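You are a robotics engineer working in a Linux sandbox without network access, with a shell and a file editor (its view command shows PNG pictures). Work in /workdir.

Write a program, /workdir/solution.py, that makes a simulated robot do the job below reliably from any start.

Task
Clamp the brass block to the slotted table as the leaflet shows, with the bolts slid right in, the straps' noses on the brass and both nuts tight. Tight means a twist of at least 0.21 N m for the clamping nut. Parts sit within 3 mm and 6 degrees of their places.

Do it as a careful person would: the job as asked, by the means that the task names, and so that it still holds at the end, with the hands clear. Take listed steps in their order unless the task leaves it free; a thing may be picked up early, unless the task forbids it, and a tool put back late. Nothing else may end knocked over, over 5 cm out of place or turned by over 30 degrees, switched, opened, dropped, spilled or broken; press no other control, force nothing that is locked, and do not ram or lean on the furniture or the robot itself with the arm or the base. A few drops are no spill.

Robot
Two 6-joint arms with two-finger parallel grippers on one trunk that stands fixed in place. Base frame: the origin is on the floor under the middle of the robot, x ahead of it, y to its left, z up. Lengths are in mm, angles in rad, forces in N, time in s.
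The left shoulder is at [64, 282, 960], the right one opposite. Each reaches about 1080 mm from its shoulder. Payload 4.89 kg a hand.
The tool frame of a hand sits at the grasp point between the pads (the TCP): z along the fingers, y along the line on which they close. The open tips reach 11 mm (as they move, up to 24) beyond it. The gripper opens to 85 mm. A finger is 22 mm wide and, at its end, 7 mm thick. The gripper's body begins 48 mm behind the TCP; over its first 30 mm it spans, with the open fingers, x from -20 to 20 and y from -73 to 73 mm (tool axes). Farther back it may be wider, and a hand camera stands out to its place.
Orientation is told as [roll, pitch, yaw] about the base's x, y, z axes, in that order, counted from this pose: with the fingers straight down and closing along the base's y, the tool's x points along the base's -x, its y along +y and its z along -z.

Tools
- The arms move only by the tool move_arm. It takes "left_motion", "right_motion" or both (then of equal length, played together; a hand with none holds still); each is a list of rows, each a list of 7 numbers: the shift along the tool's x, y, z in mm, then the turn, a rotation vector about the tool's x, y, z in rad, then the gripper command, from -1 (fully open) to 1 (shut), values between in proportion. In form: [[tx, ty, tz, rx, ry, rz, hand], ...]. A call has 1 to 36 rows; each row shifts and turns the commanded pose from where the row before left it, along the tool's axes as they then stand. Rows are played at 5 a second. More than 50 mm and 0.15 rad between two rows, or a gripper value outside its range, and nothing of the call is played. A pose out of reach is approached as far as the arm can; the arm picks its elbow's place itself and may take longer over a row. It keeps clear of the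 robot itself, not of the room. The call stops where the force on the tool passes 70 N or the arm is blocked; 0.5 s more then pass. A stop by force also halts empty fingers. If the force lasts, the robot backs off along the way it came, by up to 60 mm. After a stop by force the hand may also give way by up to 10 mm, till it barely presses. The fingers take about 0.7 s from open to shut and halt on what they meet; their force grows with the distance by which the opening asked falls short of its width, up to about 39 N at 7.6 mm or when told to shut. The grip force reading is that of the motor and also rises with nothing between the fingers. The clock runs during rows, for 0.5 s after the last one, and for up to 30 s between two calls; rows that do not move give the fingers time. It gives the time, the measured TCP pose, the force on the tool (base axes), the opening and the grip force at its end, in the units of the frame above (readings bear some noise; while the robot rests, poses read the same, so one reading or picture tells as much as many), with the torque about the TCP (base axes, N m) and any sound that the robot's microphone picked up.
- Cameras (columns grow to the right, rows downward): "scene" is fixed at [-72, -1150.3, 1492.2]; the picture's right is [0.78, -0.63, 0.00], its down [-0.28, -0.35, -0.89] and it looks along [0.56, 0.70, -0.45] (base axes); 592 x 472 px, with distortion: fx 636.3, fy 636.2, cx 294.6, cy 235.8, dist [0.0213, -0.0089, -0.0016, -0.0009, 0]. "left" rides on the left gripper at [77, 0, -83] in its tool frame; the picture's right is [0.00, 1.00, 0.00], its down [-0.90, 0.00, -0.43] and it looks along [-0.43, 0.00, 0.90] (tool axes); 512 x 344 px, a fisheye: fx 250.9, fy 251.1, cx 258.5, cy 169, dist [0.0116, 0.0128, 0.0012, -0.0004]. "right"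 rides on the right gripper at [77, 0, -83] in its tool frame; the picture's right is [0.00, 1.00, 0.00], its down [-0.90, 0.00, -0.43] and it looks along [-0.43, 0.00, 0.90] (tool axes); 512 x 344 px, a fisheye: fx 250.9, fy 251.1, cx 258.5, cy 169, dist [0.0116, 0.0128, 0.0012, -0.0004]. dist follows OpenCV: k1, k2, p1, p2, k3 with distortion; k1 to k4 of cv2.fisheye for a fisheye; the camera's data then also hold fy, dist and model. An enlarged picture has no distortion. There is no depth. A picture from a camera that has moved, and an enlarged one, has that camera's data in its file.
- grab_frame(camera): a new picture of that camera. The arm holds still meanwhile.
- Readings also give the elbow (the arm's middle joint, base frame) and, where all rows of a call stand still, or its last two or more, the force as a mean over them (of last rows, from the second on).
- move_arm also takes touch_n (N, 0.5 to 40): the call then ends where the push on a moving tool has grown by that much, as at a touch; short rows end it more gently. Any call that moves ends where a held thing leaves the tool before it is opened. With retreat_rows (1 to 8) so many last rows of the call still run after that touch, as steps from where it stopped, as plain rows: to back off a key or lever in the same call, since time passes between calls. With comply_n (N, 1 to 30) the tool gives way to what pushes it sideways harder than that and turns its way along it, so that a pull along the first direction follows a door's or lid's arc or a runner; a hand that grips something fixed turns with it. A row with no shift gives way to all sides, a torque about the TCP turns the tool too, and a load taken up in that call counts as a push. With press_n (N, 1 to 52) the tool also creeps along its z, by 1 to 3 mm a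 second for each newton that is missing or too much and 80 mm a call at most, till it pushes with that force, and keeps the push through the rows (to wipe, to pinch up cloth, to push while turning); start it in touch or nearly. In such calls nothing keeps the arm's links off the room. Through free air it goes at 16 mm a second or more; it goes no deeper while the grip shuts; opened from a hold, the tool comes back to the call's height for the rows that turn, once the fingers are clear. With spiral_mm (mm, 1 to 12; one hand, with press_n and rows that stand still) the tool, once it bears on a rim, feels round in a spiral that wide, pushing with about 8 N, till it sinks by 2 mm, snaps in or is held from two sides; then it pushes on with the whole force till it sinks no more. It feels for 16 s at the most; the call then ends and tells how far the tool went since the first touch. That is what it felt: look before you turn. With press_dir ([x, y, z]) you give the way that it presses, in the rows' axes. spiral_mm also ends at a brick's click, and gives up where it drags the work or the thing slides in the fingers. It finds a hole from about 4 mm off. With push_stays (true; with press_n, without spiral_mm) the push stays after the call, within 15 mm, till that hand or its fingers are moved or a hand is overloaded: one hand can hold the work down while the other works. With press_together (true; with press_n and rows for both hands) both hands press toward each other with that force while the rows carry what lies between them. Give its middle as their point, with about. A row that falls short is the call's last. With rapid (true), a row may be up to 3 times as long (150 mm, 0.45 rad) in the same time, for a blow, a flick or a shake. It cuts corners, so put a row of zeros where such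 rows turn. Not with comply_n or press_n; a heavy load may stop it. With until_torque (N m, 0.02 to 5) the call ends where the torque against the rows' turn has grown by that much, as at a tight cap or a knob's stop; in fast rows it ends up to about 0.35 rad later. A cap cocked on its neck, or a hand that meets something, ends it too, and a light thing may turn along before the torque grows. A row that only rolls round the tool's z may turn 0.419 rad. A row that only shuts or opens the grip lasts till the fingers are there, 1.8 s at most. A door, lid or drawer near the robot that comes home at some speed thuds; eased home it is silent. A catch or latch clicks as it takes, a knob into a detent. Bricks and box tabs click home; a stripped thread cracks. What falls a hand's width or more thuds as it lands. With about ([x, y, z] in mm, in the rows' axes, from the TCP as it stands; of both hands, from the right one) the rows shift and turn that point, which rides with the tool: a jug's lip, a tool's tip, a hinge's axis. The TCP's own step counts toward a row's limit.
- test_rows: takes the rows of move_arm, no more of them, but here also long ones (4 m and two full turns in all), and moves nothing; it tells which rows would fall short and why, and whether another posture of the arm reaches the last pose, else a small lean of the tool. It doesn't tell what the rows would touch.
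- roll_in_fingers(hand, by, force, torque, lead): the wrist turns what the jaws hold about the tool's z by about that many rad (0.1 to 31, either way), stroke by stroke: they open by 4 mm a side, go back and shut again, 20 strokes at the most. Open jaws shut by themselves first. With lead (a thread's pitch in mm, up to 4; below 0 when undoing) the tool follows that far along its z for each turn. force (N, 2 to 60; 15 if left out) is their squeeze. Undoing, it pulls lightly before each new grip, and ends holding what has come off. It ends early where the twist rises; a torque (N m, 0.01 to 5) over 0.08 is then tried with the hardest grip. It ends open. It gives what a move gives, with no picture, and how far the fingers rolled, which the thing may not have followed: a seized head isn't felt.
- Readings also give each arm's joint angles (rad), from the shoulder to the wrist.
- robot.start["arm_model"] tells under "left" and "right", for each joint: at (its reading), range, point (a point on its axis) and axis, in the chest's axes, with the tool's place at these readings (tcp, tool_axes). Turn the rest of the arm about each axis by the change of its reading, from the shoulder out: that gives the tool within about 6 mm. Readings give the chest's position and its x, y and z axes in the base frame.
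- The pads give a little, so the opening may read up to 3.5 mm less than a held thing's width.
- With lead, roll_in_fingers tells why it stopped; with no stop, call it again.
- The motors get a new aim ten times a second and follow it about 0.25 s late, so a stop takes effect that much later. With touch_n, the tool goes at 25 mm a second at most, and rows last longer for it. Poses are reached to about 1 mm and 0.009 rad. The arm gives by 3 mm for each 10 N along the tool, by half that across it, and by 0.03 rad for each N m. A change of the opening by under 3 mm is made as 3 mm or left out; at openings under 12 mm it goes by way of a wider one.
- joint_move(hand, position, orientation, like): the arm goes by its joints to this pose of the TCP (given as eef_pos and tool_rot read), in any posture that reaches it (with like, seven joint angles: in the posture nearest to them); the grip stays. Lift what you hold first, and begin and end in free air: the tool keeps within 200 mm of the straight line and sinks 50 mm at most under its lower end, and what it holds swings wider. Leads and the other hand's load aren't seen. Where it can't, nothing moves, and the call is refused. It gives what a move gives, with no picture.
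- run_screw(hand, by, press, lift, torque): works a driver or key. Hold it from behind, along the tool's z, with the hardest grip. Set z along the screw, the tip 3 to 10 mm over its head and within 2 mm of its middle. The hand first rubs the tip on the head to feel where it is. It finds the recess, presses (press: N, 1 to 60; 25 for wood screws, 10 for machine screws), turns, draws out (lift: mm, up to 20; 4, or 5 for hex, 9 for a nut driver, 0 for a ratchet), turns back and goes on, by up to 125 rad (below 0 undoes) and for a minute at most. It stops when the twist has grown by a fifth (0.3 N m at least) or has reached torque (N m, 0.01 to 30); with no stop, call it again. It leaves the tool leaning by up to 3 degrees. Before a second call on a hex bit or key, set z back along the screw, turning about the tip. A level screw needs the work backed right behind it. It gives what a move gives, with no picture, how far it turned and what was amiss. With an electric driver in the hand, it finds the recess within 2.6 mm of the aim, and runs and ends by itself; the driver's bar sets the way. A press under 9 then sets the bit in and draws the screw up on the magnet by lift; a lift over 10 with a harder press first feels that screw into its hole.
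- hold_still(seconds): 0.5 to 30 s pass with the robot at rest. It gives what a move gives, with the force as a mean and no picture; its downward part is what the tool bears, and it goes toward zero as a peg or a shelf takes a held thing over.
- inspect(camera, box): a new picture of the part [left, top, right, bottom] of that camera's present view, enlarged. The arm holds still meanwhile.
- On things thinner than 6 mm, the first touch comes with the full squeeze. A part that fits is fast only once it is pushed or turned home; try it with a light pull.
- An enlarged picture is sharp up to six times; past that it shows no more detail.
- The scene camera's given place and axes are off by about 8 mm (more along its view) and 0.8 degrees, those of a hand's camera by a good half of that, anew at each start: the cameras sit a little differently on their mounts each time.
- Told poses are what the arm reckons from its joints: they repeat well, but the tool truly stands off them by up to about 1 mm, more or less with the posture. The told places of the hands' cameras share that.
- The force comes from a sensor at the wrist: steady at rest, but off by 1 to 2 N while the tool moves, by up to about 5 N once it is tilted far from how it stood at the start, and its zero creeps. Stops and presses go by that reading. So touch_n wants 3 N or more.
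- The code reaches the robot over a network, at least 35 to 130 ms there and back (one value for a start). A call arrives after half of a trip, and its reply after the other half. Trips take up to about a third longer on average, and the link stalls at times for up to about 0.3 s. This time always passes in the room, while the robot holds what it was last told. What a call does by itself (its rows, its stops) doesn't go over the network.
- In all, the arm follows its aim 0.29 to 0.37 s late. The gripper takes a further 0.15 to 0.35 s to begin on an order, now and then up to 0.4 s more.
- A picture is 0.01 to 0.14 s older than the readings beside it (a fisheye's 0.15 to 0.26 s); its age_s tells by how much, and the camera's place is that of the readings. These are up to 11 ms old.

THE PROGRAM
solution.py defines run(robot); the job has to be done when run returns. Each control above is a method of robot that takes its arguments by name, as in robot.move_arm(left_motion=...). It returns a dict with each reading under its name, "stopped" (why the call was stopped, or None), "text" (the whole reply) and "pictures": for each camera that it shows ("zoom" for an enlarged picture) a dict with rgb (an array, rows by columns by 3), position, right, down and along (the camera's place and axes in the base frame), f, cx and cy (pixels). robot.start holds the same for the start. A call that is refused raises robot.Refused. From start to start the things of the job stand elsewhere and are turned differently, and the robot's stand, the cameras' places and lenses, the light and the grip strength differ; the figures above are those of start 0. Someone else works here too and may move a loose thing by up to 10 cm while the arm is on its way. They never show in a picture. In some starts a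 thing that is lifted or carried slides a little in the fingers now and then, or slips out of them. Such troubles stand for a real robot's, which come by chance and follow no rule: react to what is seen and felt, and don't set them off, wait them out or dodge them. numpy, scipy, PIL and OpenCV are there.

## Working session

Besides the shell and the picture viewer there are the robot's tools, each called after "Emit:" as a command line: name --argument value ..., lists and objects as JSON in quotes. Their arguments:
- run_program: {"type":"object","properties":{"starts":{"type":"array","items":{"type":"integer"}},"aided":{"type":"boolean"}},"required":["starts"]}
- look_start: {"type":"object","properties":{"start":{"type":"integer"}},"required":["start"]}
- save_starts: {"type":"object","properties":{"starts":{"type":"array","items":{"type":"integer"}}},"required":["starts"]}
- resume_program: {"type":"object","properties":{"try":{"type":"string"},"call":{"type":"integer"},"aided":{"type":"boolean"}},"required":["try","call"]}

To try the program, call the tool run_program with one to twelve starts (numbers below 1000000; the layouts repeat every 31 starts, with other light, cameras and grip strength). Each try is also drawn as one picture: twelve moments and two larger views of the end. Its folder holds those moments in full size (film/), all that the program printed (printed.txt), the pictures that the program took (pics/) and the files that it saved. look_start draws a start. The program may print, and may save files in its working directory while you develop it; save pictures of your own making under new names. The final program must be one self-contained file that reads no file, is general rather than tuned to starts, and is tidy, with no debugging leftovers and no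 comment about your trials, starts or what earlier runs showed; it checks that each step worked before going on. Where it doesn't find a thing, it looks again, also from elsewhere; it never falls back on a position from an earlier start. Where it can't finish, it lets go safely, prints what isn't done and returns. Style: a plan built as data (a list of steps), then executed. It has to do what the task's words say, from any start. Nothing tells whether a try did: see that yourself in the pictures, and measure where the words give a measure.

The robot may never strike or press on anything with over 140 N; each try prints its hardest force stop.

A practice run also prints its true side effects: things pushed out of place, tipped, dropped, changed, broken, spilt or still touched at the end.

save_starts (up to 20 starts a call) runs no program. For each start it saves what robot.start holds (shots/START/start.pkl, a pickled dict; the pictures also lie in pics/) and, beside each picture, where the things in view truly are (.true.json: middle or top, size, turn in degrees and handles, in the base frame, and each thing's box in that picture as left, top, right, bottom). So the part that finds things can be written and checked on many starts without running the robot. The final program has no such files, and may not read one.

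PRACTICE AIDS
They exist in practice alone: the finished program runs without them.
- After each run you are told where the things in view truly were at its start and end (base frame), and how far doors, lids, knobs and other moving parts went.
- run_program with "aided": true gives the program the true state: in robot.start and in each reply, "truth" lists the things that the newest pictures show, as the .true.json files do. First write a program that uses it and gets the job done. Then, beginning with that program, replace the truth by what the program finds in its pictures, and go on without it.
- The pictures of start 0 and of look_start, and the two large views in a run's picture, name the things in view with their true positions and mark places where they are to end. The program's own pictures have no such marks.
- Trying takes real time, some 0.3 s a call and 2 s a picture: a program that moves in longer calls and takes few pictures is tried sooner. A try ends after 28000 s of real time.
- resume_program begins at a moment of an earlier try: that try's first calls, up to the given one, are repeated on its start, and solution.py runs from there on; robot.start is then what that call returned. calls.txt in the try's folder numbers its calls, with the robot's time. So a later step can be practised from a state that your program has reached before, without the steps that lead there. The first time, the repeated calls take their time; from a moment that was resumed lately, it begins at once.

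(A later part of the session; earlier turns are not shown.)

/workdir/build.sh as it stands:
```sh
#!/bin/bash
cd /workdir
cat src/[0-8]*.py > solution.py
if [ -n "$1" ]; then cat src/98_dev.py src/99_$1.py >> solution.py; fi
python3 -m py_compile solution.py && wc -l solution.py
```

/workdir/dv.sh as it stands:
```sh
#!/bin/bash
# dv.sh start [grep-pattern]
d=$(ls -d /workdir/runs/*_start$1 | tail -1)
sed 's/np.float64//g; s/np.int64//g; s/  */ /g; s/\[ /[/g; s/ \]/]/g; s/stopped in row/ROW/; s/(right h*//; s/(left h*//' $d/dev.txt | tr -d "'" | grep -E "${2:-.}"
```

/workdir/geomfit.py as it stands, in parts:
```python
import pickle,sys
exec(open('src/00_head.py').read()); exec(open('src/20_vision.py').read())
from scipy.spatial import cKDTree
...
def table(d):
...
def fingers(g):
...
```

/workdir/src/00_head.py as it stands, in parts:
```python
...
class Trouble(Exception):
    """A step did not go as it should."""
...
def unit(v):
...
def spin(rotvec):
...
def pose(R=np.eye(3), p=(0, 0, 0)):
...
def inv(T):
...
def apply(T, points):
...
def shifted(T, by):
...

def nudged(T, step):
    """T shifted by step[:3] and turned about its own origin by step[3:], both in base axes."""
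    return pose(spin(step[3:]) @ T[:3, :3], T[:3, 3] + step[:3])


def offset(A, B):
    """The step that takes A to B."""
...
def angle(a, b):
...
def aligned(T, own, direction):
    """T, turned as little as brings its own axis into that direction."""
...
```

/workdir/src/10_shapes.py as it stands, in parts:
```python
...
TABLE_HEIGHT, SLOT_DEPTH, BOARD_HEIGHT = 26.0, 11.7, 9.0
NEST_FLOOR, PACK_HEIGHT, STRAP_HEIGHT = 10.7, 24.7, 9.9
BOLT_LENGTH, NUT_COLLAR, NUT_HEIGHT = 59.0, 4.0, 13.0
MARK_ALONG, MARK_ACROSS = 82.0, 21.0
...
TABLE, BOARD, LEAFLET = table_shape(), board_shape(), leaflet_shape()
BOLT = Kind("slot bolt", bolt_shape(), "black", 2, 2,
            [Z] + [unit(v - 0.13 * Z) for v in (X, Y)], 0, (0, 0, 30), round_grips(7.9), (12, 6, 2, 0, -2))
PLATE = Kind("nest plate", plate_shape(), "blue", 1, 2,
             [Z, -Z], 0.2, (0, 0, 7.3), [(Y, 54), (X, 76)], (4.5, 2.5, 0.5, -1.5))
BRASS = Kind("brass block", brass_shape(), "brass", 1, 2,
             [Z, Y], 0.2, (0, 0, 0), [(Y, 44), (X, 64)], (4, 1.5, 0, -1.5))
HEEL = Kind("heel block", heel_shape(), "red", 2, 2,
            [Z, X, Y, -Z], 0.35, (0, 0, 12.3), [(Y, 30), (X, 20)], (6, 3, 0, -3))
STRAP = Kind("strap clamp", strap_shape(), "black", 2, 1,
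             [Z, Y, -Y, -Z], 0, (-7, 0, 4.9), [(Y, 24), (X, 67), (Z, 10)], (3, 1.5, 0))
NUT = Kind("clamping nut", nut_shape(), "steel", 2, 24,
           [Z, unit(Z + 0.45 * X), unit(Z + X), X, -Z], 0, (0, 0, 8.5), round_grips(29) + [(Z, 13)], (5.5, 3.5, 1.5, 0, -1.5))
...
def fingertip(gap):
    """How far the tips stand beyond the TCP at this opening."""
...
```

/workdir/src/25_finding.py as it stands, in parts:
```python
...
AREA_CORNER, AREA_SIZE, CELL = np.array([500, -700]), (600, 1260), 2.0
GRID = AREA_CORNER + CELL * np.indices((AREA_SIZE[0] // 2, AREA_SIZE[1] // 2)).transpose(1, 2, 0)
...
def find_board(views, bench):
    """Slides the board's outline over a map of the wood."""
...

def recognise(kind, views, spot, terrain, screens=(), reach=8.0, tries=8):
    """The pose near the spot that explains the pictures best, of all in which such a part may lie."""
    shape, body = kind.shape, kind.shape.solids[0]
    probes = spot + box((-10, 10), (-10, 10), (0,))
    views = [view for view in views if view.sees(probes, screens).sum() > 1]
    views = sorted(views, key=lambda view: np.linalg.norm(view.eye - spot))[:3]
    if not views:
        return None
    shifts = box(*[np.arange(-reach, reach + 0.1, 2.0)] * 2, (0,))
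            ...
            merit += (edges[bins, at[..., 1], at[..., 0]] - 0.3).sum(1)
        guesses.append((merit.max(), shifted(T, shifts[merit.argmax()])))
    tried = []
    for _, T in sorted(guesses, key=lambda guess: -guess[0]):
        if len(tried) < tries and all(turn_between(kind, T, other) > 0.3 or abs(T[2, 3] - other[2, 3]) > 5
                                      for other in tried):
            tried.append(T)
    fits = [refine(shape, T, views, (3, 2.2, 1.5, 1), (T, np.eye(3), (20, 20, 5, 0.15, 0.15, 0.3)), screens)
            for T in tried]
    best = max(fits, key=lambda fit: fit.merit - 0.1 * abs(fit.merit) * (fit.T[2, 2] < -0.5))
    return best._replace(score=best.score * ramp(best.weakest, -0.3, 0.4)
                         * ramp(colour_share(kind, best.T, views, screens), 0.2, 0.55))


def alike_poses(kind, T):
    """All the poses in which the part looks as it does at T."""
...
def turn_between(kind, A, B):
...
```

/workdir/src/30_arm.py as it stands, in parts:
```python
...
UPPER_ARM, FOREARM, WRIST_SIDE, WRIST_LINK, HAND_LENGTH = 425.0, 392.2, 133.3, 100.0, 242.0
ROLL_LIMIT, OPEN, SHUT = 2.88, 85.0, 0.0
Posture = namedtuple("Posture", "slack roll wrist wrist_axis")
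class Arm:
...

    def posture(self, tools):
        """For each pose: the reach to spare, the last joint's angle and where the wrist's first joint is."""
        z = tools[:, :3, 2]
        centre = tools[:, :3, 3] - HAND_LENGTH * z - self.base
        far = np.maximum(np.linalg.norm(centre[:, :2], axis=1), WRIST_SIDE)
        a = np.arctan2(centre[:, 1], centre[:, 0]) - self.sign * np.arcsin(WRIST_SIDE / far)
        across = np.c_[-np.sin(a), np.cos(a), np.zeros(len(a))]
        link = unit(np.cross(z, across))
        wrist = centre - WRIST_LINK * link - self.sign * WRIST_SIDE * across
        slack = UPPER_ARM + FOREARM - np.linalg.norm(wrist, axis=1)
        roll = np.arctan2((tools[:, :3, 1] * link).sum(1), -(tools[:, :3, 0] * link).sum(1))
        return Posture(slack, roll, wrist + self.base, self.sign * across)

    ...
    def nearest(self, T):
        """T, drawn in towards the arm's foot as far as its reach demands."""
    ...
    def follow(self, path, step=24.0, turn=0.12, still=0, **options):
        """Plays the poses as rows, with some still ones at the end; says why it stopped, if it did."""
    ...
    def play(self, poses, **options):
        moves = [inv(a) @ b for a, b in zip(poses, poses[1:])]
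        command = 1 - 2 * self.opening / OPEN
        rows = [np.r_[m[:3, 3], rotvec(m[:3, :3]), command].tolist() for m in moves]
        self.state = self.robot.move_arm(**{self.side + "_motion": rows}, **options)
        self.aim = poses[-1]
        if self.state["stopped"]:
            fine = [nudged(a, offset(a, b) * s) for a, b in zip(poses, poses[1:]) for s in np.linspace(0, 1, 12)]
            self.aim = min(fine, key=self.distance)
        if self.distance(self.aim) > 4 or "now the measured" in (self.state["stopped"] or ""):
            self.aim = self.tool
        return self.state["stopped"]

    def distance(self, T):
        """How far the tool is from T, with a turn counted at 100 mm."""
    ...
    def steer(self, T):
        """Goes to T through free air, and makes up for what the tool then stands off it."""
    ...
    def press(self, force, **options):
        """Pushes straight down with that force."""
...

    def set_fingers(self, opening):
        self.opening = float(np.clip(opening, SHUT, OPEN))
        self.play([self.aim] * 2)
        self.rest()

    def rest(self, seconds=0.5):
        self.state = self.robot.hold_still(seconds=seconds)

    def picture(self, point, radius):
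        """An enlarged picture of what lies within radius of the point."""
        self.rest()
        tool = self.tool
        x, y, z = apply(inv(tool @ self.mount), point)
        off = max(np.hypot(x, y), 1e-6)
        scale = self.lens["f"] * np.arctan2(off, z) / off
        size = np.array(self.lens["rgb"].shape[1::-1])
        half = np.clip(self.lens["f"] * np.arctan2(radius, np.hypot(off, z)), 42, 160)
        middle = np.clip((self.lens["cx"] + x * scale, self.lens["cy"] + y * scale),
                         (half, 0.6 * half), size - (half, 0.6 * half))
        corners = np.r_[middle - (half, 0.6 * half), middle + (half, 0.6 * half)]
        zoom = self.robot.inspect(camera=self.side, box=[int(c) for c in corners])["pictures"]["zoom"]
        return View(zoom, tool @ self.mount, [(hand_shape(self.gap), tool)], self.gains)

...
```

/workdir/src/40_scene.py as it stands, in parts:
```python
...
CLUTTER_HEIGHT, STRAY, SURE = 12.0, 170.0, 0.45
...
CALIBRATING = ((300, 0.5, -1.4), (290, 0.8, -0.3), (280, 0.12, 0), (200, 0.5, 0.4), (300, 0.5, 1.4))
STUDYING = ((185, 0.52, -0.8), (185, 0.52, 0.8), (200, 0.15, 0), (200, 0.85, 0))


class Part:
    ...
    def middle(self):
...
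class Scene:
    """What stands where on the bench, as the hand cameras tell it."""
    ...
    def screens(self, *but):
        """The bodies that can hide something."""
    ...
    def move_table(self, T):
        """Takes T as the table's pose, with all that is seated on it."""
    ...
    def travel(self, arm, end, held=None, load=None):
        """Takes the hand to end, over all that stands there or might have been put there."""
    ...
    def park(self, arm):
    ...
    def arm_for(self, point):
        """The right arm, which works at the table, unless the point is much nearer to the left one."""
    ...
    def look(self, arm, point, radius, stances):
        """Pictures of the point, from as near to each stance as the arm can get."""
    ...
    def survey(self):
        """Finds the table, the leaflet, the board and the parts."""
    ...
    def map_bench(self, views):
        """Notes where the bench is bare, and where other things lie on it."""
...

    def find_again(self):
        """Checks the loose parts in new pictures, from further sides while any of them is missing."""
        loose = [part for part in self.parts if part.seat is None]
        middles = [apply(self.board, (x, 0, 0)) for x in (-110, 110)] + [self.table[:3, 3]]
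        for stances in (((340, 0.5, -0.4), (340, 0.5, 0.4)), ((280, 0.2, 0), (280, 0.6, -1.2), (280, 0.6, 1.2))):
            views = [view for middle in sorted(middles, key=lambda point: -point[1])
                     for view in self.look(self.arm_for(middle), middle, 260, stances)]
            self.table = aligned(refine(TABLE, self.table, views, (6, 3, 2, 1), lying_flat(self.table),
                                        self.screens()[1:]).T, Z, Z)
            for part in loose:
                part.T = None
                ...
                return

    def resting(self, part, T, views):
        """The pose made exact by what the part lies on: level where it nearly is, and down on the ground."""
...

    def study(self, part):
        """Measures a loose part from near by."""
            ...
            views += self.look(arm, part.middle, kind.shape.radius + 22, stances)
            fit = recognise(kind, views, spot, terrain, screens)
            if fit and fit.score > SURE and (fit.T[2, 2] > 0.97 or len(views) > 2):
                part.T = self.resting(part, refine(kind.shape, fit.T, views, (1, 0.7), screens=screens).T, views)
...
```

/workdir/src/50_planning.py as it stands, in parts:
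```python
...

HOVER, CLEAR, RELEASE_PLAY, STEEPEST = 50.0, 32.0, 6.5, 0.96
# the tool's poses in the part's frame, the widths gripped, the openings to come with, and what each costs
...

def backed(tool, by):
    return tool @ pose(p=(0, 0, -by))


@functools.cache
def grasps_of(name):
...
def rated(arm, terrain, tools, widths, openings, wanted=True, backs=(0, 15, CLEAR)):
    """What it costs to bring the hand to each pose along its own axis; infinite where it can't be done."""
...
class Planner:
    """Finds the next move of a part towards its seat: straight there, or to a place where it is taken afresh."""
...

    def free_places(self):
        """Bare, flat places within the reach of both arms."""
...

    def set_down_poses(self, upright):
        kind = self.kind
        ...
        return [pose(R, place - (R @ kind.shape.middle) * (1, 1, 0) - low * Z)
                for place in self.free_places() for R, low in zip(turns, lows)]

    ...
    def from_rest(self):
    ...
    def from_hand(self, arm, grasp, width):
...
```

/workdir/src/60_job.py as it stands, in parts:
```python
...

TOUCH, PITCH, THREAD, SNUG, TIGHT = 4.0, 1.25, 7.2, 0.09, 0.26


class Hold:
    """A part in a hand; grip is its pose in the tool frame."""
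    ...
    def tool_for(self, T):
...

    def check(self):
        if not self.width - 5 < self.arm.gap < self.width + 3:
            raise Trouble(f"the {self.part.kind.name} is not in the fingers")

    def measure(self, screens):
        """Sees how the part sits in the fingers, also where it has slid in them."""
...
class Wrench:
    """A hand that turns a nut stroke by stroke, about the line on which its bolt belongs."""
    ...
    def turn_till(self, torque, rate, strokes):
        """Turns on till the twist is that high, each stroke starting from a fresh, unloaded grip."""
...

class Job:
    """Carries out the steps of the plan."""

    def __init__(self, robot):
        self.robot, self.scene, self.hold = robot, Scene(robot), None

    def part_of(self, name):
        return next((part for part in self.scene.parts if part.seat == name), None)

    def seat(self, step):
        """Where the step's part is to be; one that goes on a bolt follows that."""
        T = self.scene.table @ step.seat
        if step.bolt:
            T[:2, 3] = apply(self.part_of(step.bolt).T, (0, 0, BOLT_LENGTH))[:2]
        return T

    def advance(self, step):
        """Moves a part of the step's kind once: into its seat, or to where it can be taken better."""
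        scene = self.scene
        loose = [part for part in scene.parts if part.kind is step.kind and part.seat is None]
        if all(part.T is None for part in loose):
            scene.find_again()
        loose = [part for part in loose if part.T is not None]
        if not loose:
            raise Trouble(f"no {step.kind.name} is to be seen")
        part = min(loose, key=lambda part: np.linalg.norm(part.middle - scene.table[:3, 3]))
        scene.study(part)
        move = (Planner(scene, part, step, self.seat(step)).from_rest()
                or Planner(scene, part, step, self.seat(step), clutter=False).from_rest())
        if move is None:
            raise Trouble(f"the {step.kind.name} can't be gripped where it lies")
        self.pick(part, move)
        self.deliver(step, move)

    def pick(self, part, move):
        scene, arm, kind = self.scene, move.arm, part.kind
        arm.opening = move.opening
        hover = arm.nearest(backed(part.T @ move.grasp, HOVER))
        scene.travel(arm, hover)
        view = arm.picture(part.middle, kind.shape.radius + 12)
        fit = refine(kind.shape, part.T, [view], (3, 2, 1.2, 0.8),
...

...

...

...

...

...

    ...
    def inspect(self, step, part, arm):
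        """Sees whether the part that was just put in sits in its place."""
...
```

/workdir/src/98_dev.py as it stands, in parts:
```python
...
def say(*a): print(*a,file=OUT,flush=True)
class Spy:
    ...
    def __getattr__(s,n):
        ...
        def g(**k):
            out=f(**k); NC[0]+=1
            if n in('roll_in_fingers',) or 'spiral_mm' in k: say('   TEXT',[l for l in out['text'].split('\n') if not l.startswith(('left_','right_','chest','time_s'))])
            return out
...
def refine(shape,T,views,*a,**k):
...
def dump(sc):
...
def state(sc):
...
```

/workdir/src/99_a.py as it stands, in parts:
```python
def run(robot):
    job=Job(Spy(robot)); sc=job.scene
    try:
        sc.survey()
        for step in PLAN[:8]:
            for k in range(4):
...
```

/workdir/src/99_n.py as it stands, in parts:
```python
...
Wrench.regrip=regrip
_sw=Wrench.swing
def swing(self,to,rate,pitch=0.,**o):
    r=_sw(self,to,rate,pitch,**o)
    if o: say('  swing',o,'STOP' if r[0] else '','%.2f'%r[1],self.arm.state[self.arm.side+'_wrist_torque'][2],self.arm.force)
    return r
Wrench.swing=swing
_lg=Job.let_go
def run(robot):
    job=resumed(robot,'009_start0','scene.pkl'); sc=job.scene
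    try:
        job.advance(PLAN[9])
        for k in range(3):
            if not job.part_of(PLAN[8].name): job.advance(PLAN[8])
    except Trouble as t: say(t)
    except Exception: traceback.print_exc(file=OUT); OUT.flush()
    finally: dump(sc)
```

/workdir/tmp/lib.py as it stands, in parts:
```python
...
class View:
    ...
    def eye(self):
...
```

```bash
cd /workdir; cp -r src tmp/src_ctx2; python3 - <<'EOF'
import re
p='src/60_job.py'; s=open(p).read()
a=s.index('class Job:'); 
head=s[:a]
head=head.replace('''    def check(self):
        if not self.width - 5 < self.arm.gap < self.width + 3:''','''    def check(self):
        if not self.width - 5 < self.arm.gap < self.width + 3:''')
job='''class Job:
    """Carries out the steps of the plan."""

    def __init__(self, robot):
        self.scene, self.hold = Scene(robot), None

    def part_of(self, name):
        return next((part for part in self.scene.parts if part.seat == name), None)

    def seat(self, step, like=None):
        """Where the step's part is to be, turned most like the given pose; one that goes on a bolt follows that."""
        T = self.scene.table @ step.seat
        if step.bolt:
            T[:2, 3] = apply(self.part_of(step.bolt).T, (0, 0, BOLT_LENGTH))[:2]
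        if like is None:
            return T
        return min(alike_poses(step.kind, T), key=lambda other: np.linalg.norm(offset(other, like)[3:]))

    def in_place(self, step, T):
        seat = self.scene.table @ step.seat
        miss = T[:3, 3] - seat[:3, 3]
        turn = angle(T[:3, 2], Z) if step.kind is NUT else turn_between(step.kind, T, seat)
        return np.linalg.norm(miss) < SHIFT_ALLOWED and abs(miss[2]) < 1.5 and turn < TURN_ALLOWED

    def caught(self, step, T):
        """Whether a part at T is in the slot or on the thread, where it can't be lifted."""
        miss = T[:3, 3] - self.seat(step)[:3, 3]
        way = self.scene.table[:3, :3] @ step.entry
        share = np.clip(miss @ way / max(way @ way, 1e-6), 0, 1)
        return bool(step.drive) and angle(T[:3, 2], Z) < 0.2 and np.linalg.norm(miss - share * way) < 3 and share < 0.85

    def carry_out(self, step):
        """Works at the step till its part is seen in its seat."""
        for _ in range(ATTEMPTS):
            try:
                self.advance(step)
            except Trouble as trouble:
                print(f"Trying again to {step.name}: {trouble}.")
                self.recover(step)
            if self.part_of(step.name):
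                return
        raise Trouble(f"no attempt to {step.name} has worked")

    def advance(self, step):
        """Moves a part of the step's kind once: into its seat, or to where it can be taken better."""
        part, move = self.choose(step)
        caught = self.caught(step, part.T)
        self.pick(part, move)
        if not caught and not self.deliver(step, move):
            return
        if step.drive:
            step.drive(self, step, self.seat(step, self.hold.T))
        self.let_go()
        self.examine(step, part, move.arm)

    def choose(self, step):
        """The loose part of the step's kind that is nearest to the seat and can be gripped, with its move."""
        scene, seat = self.scene, self.seat(step)
        if any(part.T is None for part in scene.parts):
            scene.find_again(step.kind)
        loose = [part for part in scene.parts if part.kind is step.kind and part.seat is None and part.T is not None]
        for part in sorted(loose, key=lambda part: np.linalg.norm(part.middle - seat[:3, 3])):
            scene.study(part)
            for clutter in (True, False):
                move = Planner(scene, part, step, seat, clutter).from_rest()
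                if move:
                    return part, move
        raise Trouble(f"no {step.kind.name} " + ("can be gripped where it lies" if loose else "is to be seen"))

    def pick(self, part, move):
        scene, arm, kind = self.scene, move.arm, part.kind
        arm.opening = move.opening
        hover = arm.nearest(backed(part.T @ move.grasp, HOVER))
        scene.travel(arm, hover)
        view = arm.picture(part.middle, kind.shape.radius + 12)
        fit = refine(kind.shape, part.T, [view], (3, 2, 1.2, 0.8),
                     (part.T, np.eye(3), (3, 3, 0.05, 1e-3, 1e-3, 0.1)), scene.screens(part))
        if fit.score < 0.35 or np.linalg.norm(offset(part.T, fit.T)[:3]) > 3:
            part.T = None
            raise Trouble(f"the {kind.name} is no longer where it was")
        tool = fit.T @ move.grasp
        arm.steer(backed(tool, CLEAR + 10 * (kind is BOLT)))
        if arm.follow([tool], step=4, still=2, touch_n=TOUCH + 1):
            if arm.distance(tool) > 3.5:
                part.T = None
                raise Trouble(f"the fingers met something beside the {kind.name}")
            arm.follow([backed(arm.aim, 2.5)], still=1)
        arm.set_fingers(SHUT)
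        grip = inv(move.grasp)
        grip[:3, 3] += (inv(arm.tool) @ tool)[:3, 3] * (1, 0, 1)
        self.hold, part.T = Hold(arm, part, grip, move.width), None
        self.hold.check()

    def deliver(self, step, move):
        """Puts the held part into its fit (True), or sets it down to be taken afresh (False)."""
        scene, hold = self.scene, self.hold
        for feeling in ({}, {"spiral_mm": 2.5}, {"spiral_mm": 4.0}):
            move = self.bring(step, move)
            if not move.final:
                if self.lower(move.end, 4.0, 6.0) > 3.5:
                    scene.avoid(move.end[:3, 3])
                    raise Trouble(f"something is in the way of setting the {step.kind.name} down")
                self.let_go()
                return False
            self.sight(step)
            entry = shifted(self.seat(step, move.end), scene.table[:3, :3] @ step.entry)
            if self.lower(entry, step.rise, 4.0) > SEATED:
                hold.arm.press(8.0, **feeling)
                hold.check()
            if hold.T[2, 3] - entry[2, 3] < SEATED:
                return True
            hold.arm.follow([shifted(hold.arm.aim, (step.rise + 5) * Z)], step=6)
        raise Trouble(f"the {step.kind.name} does not go in")

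    def bring(self, step, move):
        """Takes the held part over its place and sees how it sits in the fingers; plans anew if it has slid."""
        scene, hold = self.scene, self.hold
        for _ in range(3):
            entry = shifted(move.end, scene.table[:3, :3] @ step.entry + step.rise * Z) if move.final else move.end
            scene.travel(hold.arm, hold.arm.nearest(hold.tool_for(shifted(entry, HOVER * Z))), hold.part, hold.load)
            expected = hold.tool_for(move.end)
            hold.measure(scene.screens())
            change = offset(expected, hold.tool_for(move.end))
            if np.linalg.norm(change[:3]) < 2.5 and np.linalg.norm(change[3:]) < 0.06:
                return move
            planned, move = move, Planner(scene, hold.part, step, self.seat(step)).from_hand(
                hold.arm, inv(hold.grip), hold.width)
            if move is None:
                break
            if np.allclose(move.end, planned.end, atol=0.5):
                return move
        raise Trouble(f"the {step.kind.name} has slid too far in the fingers")

    def sight(self, step):
        """Measures the table, and the bolt if the part goes on one, as the hand now stands."""
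        scene, hold = self.scene, self.hold
        held = [(step.kind.shape, hold.T)]
        view = hold.arm.picture(apply(scene.table, step.seat[:3, 3] + step.entry), 105)
        fit = refine(TABLE, scene.table, [view], (3, 2, 1.2, 0.8),
                     (scene.table, np.eye(3), (2, 2, 0.02, 1e-4, 1e-4, 0.02)), scene.screens()[1:] + held)
        if fit.score < SURE:
            raise Trouble("the slotted table is not where it was")
        scene.move_table(fit.T)
        if step.bolt:
            bolt = self.part_of(step.bolt)
            view = hold.arm.picture(apply(bolt.T, (0, 0, 48)), 30)
            bolt.T = refine(BOLT.shape, bolt.T, [view], (3, 2, 1.2, 0.8),
                            (bolt.T, scene.table[:3, :3], (2, 1, 0.02, 1e-3, 1e-3, 1e-3)), scene.screens(bolt) + held).T

    def lower(self, T, rise, past):
        """Lowers the held part towards T till it touches; gives how far over T it then is."""
        hold = self.hold
        hold.arm.steer(hold.tool_for(shifted(T, (rise + 3) * Z)))
        hold.check()
        hold.arm.follow([shifted(hold.arm.aim, -(rise + 3 + past) * Z)], step=2, touch_n=TOUCH)
        hold.check()
        return hold.T[2, 3] - T[2, 3]

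    def let_go(self):
        hold, arm = self.hold, self.hold.arm
        hold.part.T, self.hold = hold.T, None
        arm.set_fingers(max(hold.width, arm.gap) + RELEASE_PLAY)
        arm.withdraw()

    def slide_home(self, step, seat):
        """Slides the bolt from the pocket along the slot up to the end."""
        hold, arm = self.hold, self.hold.arm
        way = -unit(self.scene.table[:3, :3] @ step.entry)
        for _ in range(4):
            left = (seat[:3, 3] - hold.T[:3, 3]) @ way
            arm.follow([shifted(arm.aim, (left + 2.5) * way)], step=3, touch_n=TOUCH + 2)
            hold.check()
            if (seat[:3, 3] - hold.T[:3, 3]) @ way < 1.2:
                return
            arm.follow([shifted(arm.aim, -2 * way)], still=1)
            arm.press(3.0)
        raise Trouble("the slot bolt does not slide in")

    def screw_home(self, step, seat):
        """Runs the nut down the bolt and tightens it."""
        wrench = Wrench(self.scene, self.hold, self.scene.table @ step.seat)
        wrench.turn_till(SNUG, 0.3, 26)
        wrench.turn_till(TIGHT, 0.1, 3)
        for _ in range(4):
            if wrench.turn_till(TIGHT, 0.05, 2) < 0.3:
                return
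        raise Trouble("the clamping nut does not stay tight")

    def examine(self, step, part, arm):
        """Takes the part as seated if it is seen in its place: at a glance, or else from two sides."""
        scene, kind, seat = self.scene, part.kind, self.seat(step, part.T)
        view = arm.picture(part.middle, kind.shape.radius + 12)
        fit = refine(kind.shape, seat, [view], (3, 2, 1.2, 0.8), (seat, np.eye(3), (3, 3, 0.05, 1e-3, 1e-3, 0.1)),
                     scene.screens(part))
        if fit.score > 0.55 and self.in_place(step, fit.T):
            part.T = fit.T
        else:
            scene.study(part)
        if not self.in_place(step, part.T):
            raise Trouble(f"the {kind.name} does not sit right")
        part.seat = step.name

    def recover(self, step):
        """Frees the hand and draws it back; what it still holds is put down."""
        hold = self.hold
        if hold and hold.arm.gap < 2.5:
            self.hold = None
        elif hold and self.caught(step, hold.T):
            self.let_go()
        elif hold:
            self.set_aside()
        for arm in self.scene.arms:
            if arm.tool[2, 3] < self.scene.bench + 110:
                arm.withdraw()

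    def set_aside(self):
        """Puts the held part down on a free place by touch, however it lies in the fingers."""
        scene, hold, arm = self.scene, self.hold, self.hold.arm
        arm.follow([arm.nearest(shifted(arm.aim, max(scene.bench + 120 - arm.aim[2, 3], 0) * Z))], step=8)
        terrain, tip = scene.terrain(hold.part), fingertip(arm.gap)
        turns = [spin(Z * yaw) @ arm.aim[:3, :3] for yaw in sorted(np.arange(-5, 7) * np.pi / 6, key=abs)]
        tools = np.array([backed(pose(R, place + 10 * Z), tip)
                          for place in scene.free_places(terrain, hold.part.kind) for R in turns]).reshape(-1, 4, 4)
        costs = rated(arm, terrain, tools, np.full(len(tools), arm.gap), np.full(len(tools), arm.gap + RELEASE_PLAY))
        if not np.isfinite(costs).any():
            raise Trouble(f"there is no place to put the {hold.part.kind.name} down")
        tool = tools[np.isfinite(costs).argmax()]
        scene.travel(arm, arm.nearest(shifted(tool, 70 * Z)), hold.part, hold.load)
        arm.follow([shifted(tool, 45 * Z), shifted(tool, -10 * Z)], step=2, touch_n=TOUCH)
        self.let_go()
        hold.part.T = None

    def finish(self):
        """Leaves the hands open and clear."""
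        if self.hold:
            self.hold.arm.follow([shifted(self.hold.arm.aim, -150 * Z)], step=3, touch_n=TOUCH)
            self.let_go()
        for arm in self.scene.arms:
            self.scene.park(arm)


# ------------------------------------------------------------------ the plan

# what is done; to which kind of part; its seat in the table's frame; the shift from there to where it is
# put in; how far it sinks there; how much the hand may slant; the step whose bolt it goes on; how it is
# brought from where it is put in to its seat
Step = namedtuple("Step", "name kind seat entry rise slant bolt drive", defaults=(0 * X, 0.0, 0.41, None, None))
BOLT_ALONG, POCKET_ALONG = 50.1, 110.5
ENDS = (("first", 1), ("second", -1))


def place(along, up):
    """A seat over the slot, facing the table's middle."""
    return pose(spin(Z * np.pi * (along > 0)), (along, 0, up))


PLAN = (
    [Step(f"slide the {end} bolt in", BOLT, place(s * BOLT_ALONG, -SLOT_DEPTH), rise=SLOT_DEPTH,
          entry=s * (POCKET_ALONG - BOLT_ALONG) * X, drive=Job.slide_home) for end, s in ENDS]
    + [Step("set the nest plate on the pins", PLATE, place(0, 0), rise=8.0),
       Step("lay the brass block in the nest", BRASS, place(0, NEST_FLOOR + 6.9), rise=4.0)]
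    + [Step(f"stand the {end} heel block at its marks", HEEL, place(s * MARK_ALONG, 0), rise=4.1) for end, s in ENDS]
    + [Step(f"lay the {end} strap on", STRAP, place(s * BOLT_ALONG, PACK_HEIGHT), rise=22.6,
            bolt=f"slide the {end} bolt in") for end, s in ENDS]
    + [Step(f"screw the {end} nut tight", NUT, place(s * BOLT_ALONG, PACK_HEIGHT + STRAP_HEIGHT), rise=5.5,
            entry=THREAD * Z, slant=0.06, bolt=f"slide the {end} bolt in", drive=Job.screw_home) for end, s in ENDS]
)


def run(robot):
    job = Job(robot)
    try:
        job.scene.survey()
        for step in PLAN:
            job.carry_out(step)
    except Trouble as trouble:
        print(f"Giving up: {trouble}.")
    try:
        job.finish()
    except Trouble as trouble:
        print(f"The hands are not parked: {trouble}.")
    undone = [step.name for step in PLAN if not job.part_of(step.name)]
    print("Not done: " + "; ".join(undone) + "." if undone else "The brass block is clamped.")
'''
head=head.replace('TOUCH, PITCH, THREAD, SNUG, TIGHT = 4.0, 1.25, 7.2, 0.09, 0.26','TOUCH, PITCH, THREAD, SNUG, TIGHT = 4.0, 1.25, 7.2, 0.09, 0.26\nSEATED, SHIFT_ALLOWED, TURN_ALLOWED, ATTEMPTS = 1.8, 2.4, 0.085, 10')
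open(p,'w').write(head+job)

p='src/50_planning.py'; s=open(p).read()
a=s.index('    def free_places(self):'); b=s.index('    def set_down_poses')
s=s[:a]+s[b:]
s=s.replace('for place in self.free_places() for R','for place in self.scene.free_places(self.terrain, kind) for R')
s=s.replace('HOVER, CLEAR, RELEASE_PLAY, STEEPEST = 50.0, 32.0, 6.5, 0.96','RELEASE_PLAY, STEEPEST = 6.5, 0.96')
s=s.replace('''def backed(tool, by):
    return tool @ pose(p=(0, 0, -by))


''','')
open(p,'w').write(s)

p='src/00_head.py'; s=open(p).read()
s=s.replace('''def nudged(T, step):''','''def backed(tool, by):
    return tool @ pose(p=(0, 0, -by))


def nudged(T, step):''')
open(p,'w').write(s)

p='src/30_arm.py'; s=open(p).read()
s=s.replace('ROLL_LIMIT, OPEN, SHUT = 2.88, 85.0, 0.0','ROLL_LIMIT, OPEN, SHUT, CLEAR, HOVER = 2.88, 85.0, 0.0, 32.0, 50.0')
s=s.replace('''    def posture(self, tools):''','''    def call(self, control, **arguments):
        try:
            return getattr(self.robot, control)(**arguments)
        except self.robot.Refused as refusal:
            raise Trouble(f"{control} was refused ({refusal})") from refusal

    def posture(self, tools):''')
s=s.replace('self.robot.move_arm(**{self.side + "_motion": rows}, **options)','self.call("move_arm", **{self.side + "_motion": rows}, **options)')
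s=s.replace('self.robot.hold_still(seconds=seconds)','self.call("hold_still", seconds=seconds)')
s=s.replace('self.robot.inspect(camera=self.side, box=[int(c) for c in corners])','self.call("inspect", camera=self.side, box=[int(c) for c in corners])')
s=s.replace('''    def set_fingers(self, opening):''','''    def withdraw(self):
        """Draws the hand back along its fingers."""
        self.follow([backed(self.aim, CLEAR), self.nearest(backed(self.aim, HOVER))], step=12, still=2)

    def set_fingers(self, opening):''')
open(p,'w').write(s)

p='src/40_scene.py'; s=open(p).read()
a=s.index('    def find_again(self):'); b=s.index('    def resting(')
s=s[:a]+'''    def free_places(self, terrain, kind):
        """Bare, flat places within the reach of both arms where a part of this kind has room."""
        top, square = terrain.top[::2, ::2], np.ones((3, 3))
        flat = (cv2.dilate(top, square) - cv2.erode(top, square) < 0.5) & (top < self.bench + BOARD_HEIGHT + 0.5)
        room = CELL * cv2.distanceTransform((flat & self.bare).astype(np.uint8), cv2.DIST_L2, 5)
        far = np.max([np.linalg.norm(GRID - arm.base[:2], axis=2) for arm in self.arms], axis=0)
        merit = np.minimum(room, kind.shape.radius + 30) - 0.2 * np.maximum(far, 800)
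        merit[room < kind.shape.solids[0].radius + 5] = -np.inf
        for _ in range(3):
            cell = np.unravel_index(merit.argmax(), merit.shape)
            if np.isfinite(merit[cell]):
                yield np.r_[GRID[cell], top[cell]]
            merit[np.linalg.norm(GRID - GRID[cell], axis=2) < 45] = -np.inf

    def avoid(self, place):
        self.bare &= np.linalg.norm(GRID - place[:2], axis=2) > 30

    def find_again(self, kind):
        """Finds the table, the board and the loose parts anew, from further sides while any of this kind is missing."""
        loose = [part for part in self.parts if part.seat is None]
        for stances in SEARCHING:
            middles = [apply(self.board, (x, 0, 0)) for x in (-110, 110)] + [self.table[:3, 3]]
            views = [view for middle in sorted(middles, key=lambda point: -point[1])
                     for view in self.look(self.arm_for(middle), middle, 260, stances)]
            self.move_table(self.located(TABLE, self.table, views, self.screens()[1:], find_table))
            self.board = self.located(BOARD, self.board, views, self.screens()[:2],
                                      lambda views: find_board(views, self.bench))
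            for part in loose:
                part.T = None
            self.find_parts(views)
            self.map_bench(views)
            if all(part.T is not None for part in loose if part.kind is kind):
                return

    def located(self, shape, T, views, screens, finder):
        """The pose of the table or the board, which is searched for if it no longer shows at T."""
        if refine(shape, T, views, (2, 1), (T, np.eye(3), (0.3, 0.3, 0.3, 1e-3, 1e-3, 2e-3)), screens).score > SURE:
            return T
        fit = finder(views)
        if not fit or fit.score < SURE:
            return T
        found = shifted(aligned(fit.T, Z, Z), (T[2, 3] - fit.T[2, 3]) * Z)
        return found @ pose(spin(Z * np.pi * (found[:3, 0] @ T[:3, 0] < 0)))

'''+s[b:]
s=s.replace('''(200, 0.85, 0))
''','''(200, 0.85, 0))
SEARCHING = (((340, 0.5, -0.4), (340, 0.5, 0.4)), ((280, 0.2, 0), (280, 0.6, -1.2), (280, 0.6, 1.2)))
''')
s=s.replace('''            fit = recognise(kind, views, spot, terrain, screens)
            if fit and fit.score > SURE and (fit.T[2, 2] > 0.97 or len(views) > 2):''','''            fit = recognise(kind, views, spot, terrain, screens, [part.T])
            if fit and fit.score > SURE and (fit.T[2, 2] > 0.97 or len(views) > 2):''')
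open(p,'w').write(s)

p='src/25_finding.py'; s=open(p).read()
s=s.replace('def recognise(kind, views, spot, terrain, screens=(), reach=8.0, tries=8):','def recognise(kind, views, spot, terrain, screens=(), hints=(), reach=8.0, tries=8):')
s=s.replace('            for T in tried]','            for T in tried + list(hints)]')
open(p,'w').write(s)

p='src/98_dev.py'; s=open(p).read()
s=s.replace("if n in('roll_in_fingers',) or 'spiral_mm' in k:","if 'sound' in out['text'].lower() or 'spiral_mm' in k or (out.get('stopped') and not k.get('touch_n') and not k.get('until_torque')):")
s+='''
_sw=Wrench.swing
def swing(self,to,rate,pitch=0.,**o):
    r=_sw(self,to,rate,pitch,**o)
    if o: say('  swing',o,'STOP' if r[0] else '','%.2f'%r[1],self.arm.state[self.arm.side+'_wrist_torque'][2],self.arm.force,'grip',self.arm.state[self.arm.side+'_grasp_force'])
    return r
Wrench.swing=swing
_rec=Job.recover
def recover(self,step):
    say('!! TROUBLE',sys.exc_info()[1],'call',NC[0]); return _rec(self,step)
Job.recover=recover
_fp=Scene.find_parts
def find_parts(self,views):
    _fp(self,views); say('  found',[(p.kind.name[:2],p.T is not None and str(p.middle.round()),p.T is not None and round(p.T[2,2],1)) for p in self.parts if p.seat is None])
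Scene.find_parts=find_parts
_ini=Job.__init__
def ini(self,robot): _ini(self,robot); JOB.append(self)
Job.__init__=ini
_run=run
'''
open(p,'w').write(s)
open('src/99_a.py','w').write('''def run(robot):
    try: _run(Spy(robot))
    except Exception: traceback.print_exc(file=OUT); OUT.flush(); print('CRASH')
    finally: dump(JOB[0].scene)
''')
EOF
./build.sh a
```

```text
1793 solution.py
```

Emit:
run_program --starts '[1,2]'

```text
start 1: the program ran to its end; ended at 1369 s after 739 calls; force stops 0; side effects: none; picture: runs/014_start1/film.png
truly, at the start (base frame, mm): slotted table middle [830.0, -209.0, 797.0], turned 60.0 degrees; nest plate middle [917.0, 291.0, 796.0], turned 17.0 degrees; brass block middle [760.0, 257.0, 796.0], turned -61.0 degrees; slot bolt middle [836.0, 76.0, 818.0], turned -88.0 degrees; heel block middle [916.0, 122.0, 803.0], turned 118.0 degrees; strap clamp middle [798.0, 163.0, 794.0], turned 92.0 degrees; slot bolt middle [839.0, 10.0, 818.0], turned -88.0 degrees; heel block middle [877.0, -45.0, 796.0], turned 5.0 degrees; strap clamp middle [868.0, 156.0, 794.0], turned -88.0 degrees; clamping nut middle [739.0, 68.0, 792.0], turned 43.0 degrees; clamping nut middle [761.0, -33.0, 795.0], turned -21.0 degrees; large screwdriver middle [844.0, 592.0, 792.0], turned -112.0 degrees; clamp set board middle [834.0, 138.0, 787.0], turned -88.0 degrees; t-handle key middle [895.0, 534.0, 784.0], turned -35.0 degrees; small screwdriver middle [839.0, 656.0, 786.0], turned -128.0 degrees; tailstock handwheel middle [826.0, 712.0, 883.0], turned to -0.0 degrees (shut 0.0, open 360.0)
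truly, at the end (base frame, mm): slotted table middle [830.0, -209.0, 797.0], turned 60.0 degrees; nest plate middle [830.0, -209.0, 813.0], turned 60.0 degrees; brass block middle [830.0, -210.0, 824.0], turned 60.0 degrees; slot bolt middle [856.0, -165.0, 824.0], turned -127.0 degrees; heel block middle [872.0, -139.0, 817.0], turned -121.0 degrees; strap clamp middle [858.0, -162.0, 836.0], turned 58.0 degrees; slot bolt middle [804.0, -253.0, 824.0], turned -127.0 degrees; heel block middle [788.0, -280.0, 817.0], turned 59.0 degrees; strap clamp middle [803.0, -257.0, 836.0], turned -120.0 degrees; clamping nut middle [856.0, -165.0, 847.0], turned -78.0 degrees; clamping nut middle [804.0, -253.0, 847.0], turned -150.0 degrees; leaflet middle [850.0, -575.0, 913.0], turned -90.0 degrees
truly, parts that move: tailstock handwheel turns from 0 (shut) to 360 (open) degrees: -0 at the start, -0 to -0 on the way, -0 at the end; drill lever turns from 0 (shut) to 72 (open) degrees: -0 at the start, -0 to -0 on the way, -0 at the end; digital scale tare button slides from 0 (shut) to 2 (open) mm: -0 at the start, -0 to -0 on the way, -0 at the end; drill switch turns from 0 (shut) to 24 (open) degrees: 0 at the start, 0 to 0 on the way, 0 at the end; table clamp screw turns from 0 (shut) to 360 (open) degrees: 0 at the start, 0 to 0 on the way, 0 at the end
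The brass block is clamped.

start 2: the program did not end by itself; ended at 1207 s after 673 calls; force stops 0; side effects: none; picture: runs/014_start2/film.png
truly, at the start (base frame, mm): slotted table middle [778.0, -314.0, 797.0], turned 93.0 degrees; nest plate middle [808.0, 129.0, 796.0], turned -95.0 degrees; brass block middle [735.0, 193.0, 795.0], turned 15.0 degrees; slot bolt middle [743.0, -45.0, 818.0], turned -95.0 degrees; heel block middle [838.0, 6.0, 803.0], turned -81.0 degrees; strap clamp middle [717.0, 46.0, 794.0], turned 85.0 degrees; slot bolt middle [737.0, -111.0, 818.0], turned -95.0 degrees; heel block middle [842.0, -131.0, 796.0], turned -44.0 degrees; strap clamp middle [785.0, 31.0, 794.0], turned -95.0 degrees; clamping nut middle [685.0, -25.0, 795.0], turned -144.0 degrees; clamping nut middle [674.0, -142.0, 795.0], turned -117.0 degrees; clamp set board middle [749.0, 16.0, 787.0], turned -95.0 degrees; leaflet middle [750.0, -675.0, 913.0], turned -90.0 degrees; digital scale tare button middle [909.0, -380.0, 799.0], slid to -0.0 (shut 0.0, open 2.0)
truly, at the end (base frame, mm): slotted table middle [778.0, -314.0, 797.0], turned 93.0 degrees; nest plate middle [778.0, -314.0, 813.0], turned 93.0 degrees; brass block middle [779.0, -314.0, 824.0], turned -87.0 degrees; slot bolt middle [780.0, -364.0, 824.0], turned 93.0 degrees; heel block middle [781.0, -396.0, 817.0], turned 93.0 degrees; strap clamp middle [781.0, -368.0, 836.0], turned -88.0 degrees; slot bolt middle [776.0, -263.0, 824.0], turned -94.0 degrees; heel block middle [774.0, -233.0, 817.0], turned -87.0 degrees; strap clamp middle [776.0, -259.0, 836.0], turned 93.0 degrees; clamping nut middle [740.0, -253.0, 821.0], turned -77.0 degrees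; clamping nut middle [776.0, -263.0, 847.0], turned -164.0 degrees; digital scale tare button middle [909.0, -380.0, 799.0], slid to -0.0 (shut 0.0, open 2.0); drill chip middle [885.0, -238.0, 782.0], turned -48.0 degrees; drill chip middle [884.0, -199.0, 782.0], turned -39.0 degrees; drill chip middle [904.0, -217.0, 782.0], turned -79.0 degrees; steel gear middle [930.0, -465.0, 789.0], turned -90.0 degrees
truly, parts that move: digital scale tare button slides from 0 (shut) to 2 (open) mm: -0 at the start, -0 to -0 on the way, -0 at the end; tailstock handwheel turns from 0 (shut) to 360 (open) degrees: -0 at the start, -0 to -0 on the way, -0 at the end; feed handwheel turns from 0 (shut) to 360 (open) degrees: 0 at the start, 0 to 0 on the way, 0 at the end; drill lever turns from 0 (shut) to 72 (open) degrees: -0 at the start, -0 to -0 on the way, -0 at the end; drill switch turns from 0 (shut) to 24 (open) degrees: 0 at the start, 0 to 0 on the way, 0 at the end; drill quill slides from 0 (shut) to 36 (open) mm: -0 at the start, -0 to -0 on the way, -0 at the end; table clamp screw turns from 0 (shut) to 360 (open) degrees: 0 at the start, 0 to 0 on the way, 0 at the end
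Trying again to screw the second nut tight: the clamping nut is not where it was.
Trying again to screw the second nut tight: the right arm was stopped on its way (stopped in row 15 (right hand): the held thing left the tool; the commanded pose is now the measured one).
Trying again to screw the second nut tight: no clamping nut is to be seen.
Trying again to screw the second nut tight: no clamping nut is to be seen.
Trying again to screw the second nut tight: no clamping nut is to be seen.
```

```bash
cd /workdir; ./dv.sh 2 '^(==|!!| found| from_| TEXT)' | cut -c1-260; tail -5 runs/014_start2/calls.txt; cat runs/014_start2/printed.txt | tail -5; ls runs/014_start2
```

```text
 found [(ne, [808. 130. 796.], (1.0)), (he, [841. -130. 797.], (0.9)), (he, [839. 6. 803.], (1.0)), (br, [735. 194. 795.], (1.0)), (st, [785. 30. 794.], (1.0)), (st, [717. 46. 794.], (1.0)), (cl, [674. -142. 796.], (1.0)), (cl, [684. -25. 796.], (1.0)), (sl, [
== slide the first bolt in call 67 t 114.5
 from_rest (0.0, right, final, [776. -263. 796.], up 1.0, slant 0, 7, 21)
== slide the second bolt in call 97 t 189.9
 from_rest (1.4, right, final, [781. -363. 796.], up 1.0, slant 15, 7, 21)
== set the nest plate on the pins call 126 t 243.4
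 from_rest (1.6, right, final, [778. -313. 808.], up 1.0, slant 8, 54, 68)
 from_hand (0.6, right, final, [778. -313. 808.], up 1.0, slant 7, 54, 60)
== lay the brass block in the nest call 156 t 297.5
 from_rest (3.4, right, final, [779. -313. 825.], up 1.0, slant 15, 44, 58)
 from_hand (1.5, right, final, [779. -313. 825.], up 1.0, slant 18, 44, 50)
== stand the first heel block at its marks call 191 t 357.1
 from_rest (3.1, right, final, [775. -231. 808.], up 1.0, slant 15, 30, 37)
== stand the second heel block at its marks call 226 t 411.1
 from_rest (0.7, right, final, [782. -395. 807.], up 1.0, slant 0, 30, 44)
== lay the first strap on call 256 t 464.3
 from_rest (0.3, right, final, [775. -264. 832.], up 1.0, slant 0, 24, 38)
== lay the second strap on call 287 t 516.3
 from_rest (0.2, right, final, [781. -363. 832.], up 1.0, slant 0, 24, 38)
== screw the first nut tight call 318 t 567.4
 from_rest (0.0, right, final, [775. -264. 842.], up 1.0, slant 0, 29, 43)
== screw the second nut tight call 474 t 815.9
!! TROUBLE the clamping nut is not where it was call 486
== screw the second nut tight call 487 t 839.6
 found [(cl, [705. -86. 796.], (1.0))]
 from_rest (0.0, right, final, [781. -363. 842.], up 1.0, slant 0, 29, 43)
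 TEXT ["right joints allow a turn about the tools z of: [2.967, -3.142]", head pan, tilt: [-0.168, 0.754], ROW 15 and): the held thing left the tool; the commanded pose is now the measured one]
!! TROUBLE the right arm was stopped on its way (ROW 15 and): the held thing left the tool; the commanded pose is now the measured one) call 520
== screw the second nut tight call 520 t 900.3
 found [(cl, False, False)]
 found [(cl, False, False)]
!! TROUBLE no clamping nut is to be seen call 565
== screw the second nut tight call 565 t 991.2
 found [(cl, False, False)]
 found [(cl, False, False)]
!! TROUBLE no clamping nut is to be seen call 610
== screw the second nut tight call 610 t 1083.0
 found [(cl, False, False)]
 found [(cl, False, False)]
!! TROUBLE no clamping nut is to be seen call 655
== screw the second nut tight call 655 t 1175.1
669 1202.9 s hold_still
670 1203.0 s inspect
671 1206.1 s move_arm
672 1207.1 s hold_still
673 1207.2 s inspect
Trying again to screw the second nut tight: the clamping nut is not where it was.
Trying again to screw the second nut tight: the right arm was stopped on its way (stopped in row 15 (right hand): the held thing left the tool; the commanded pose is now the measured one).
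Trying again to screw the second nut tight: no clamping nut is to be seen.
Trying again to screw the second nut tight: no clamping nut is to be seen.
Trying again to screw the second nut tight: no clamping nut is to be seen.
calls.txt
dev.txt
film
film.png
pics
printed.txt
solution.py
state126.pkl
state156.pkl
state191.pkl
state226.pkl
state256.pkl
state287.pkl
state318.pkl
state474.pkl
state487.pkl
state520.pkl
state565.pkl
state610.pkl
state655.pkl
state67.pkl
state97.pkl
```

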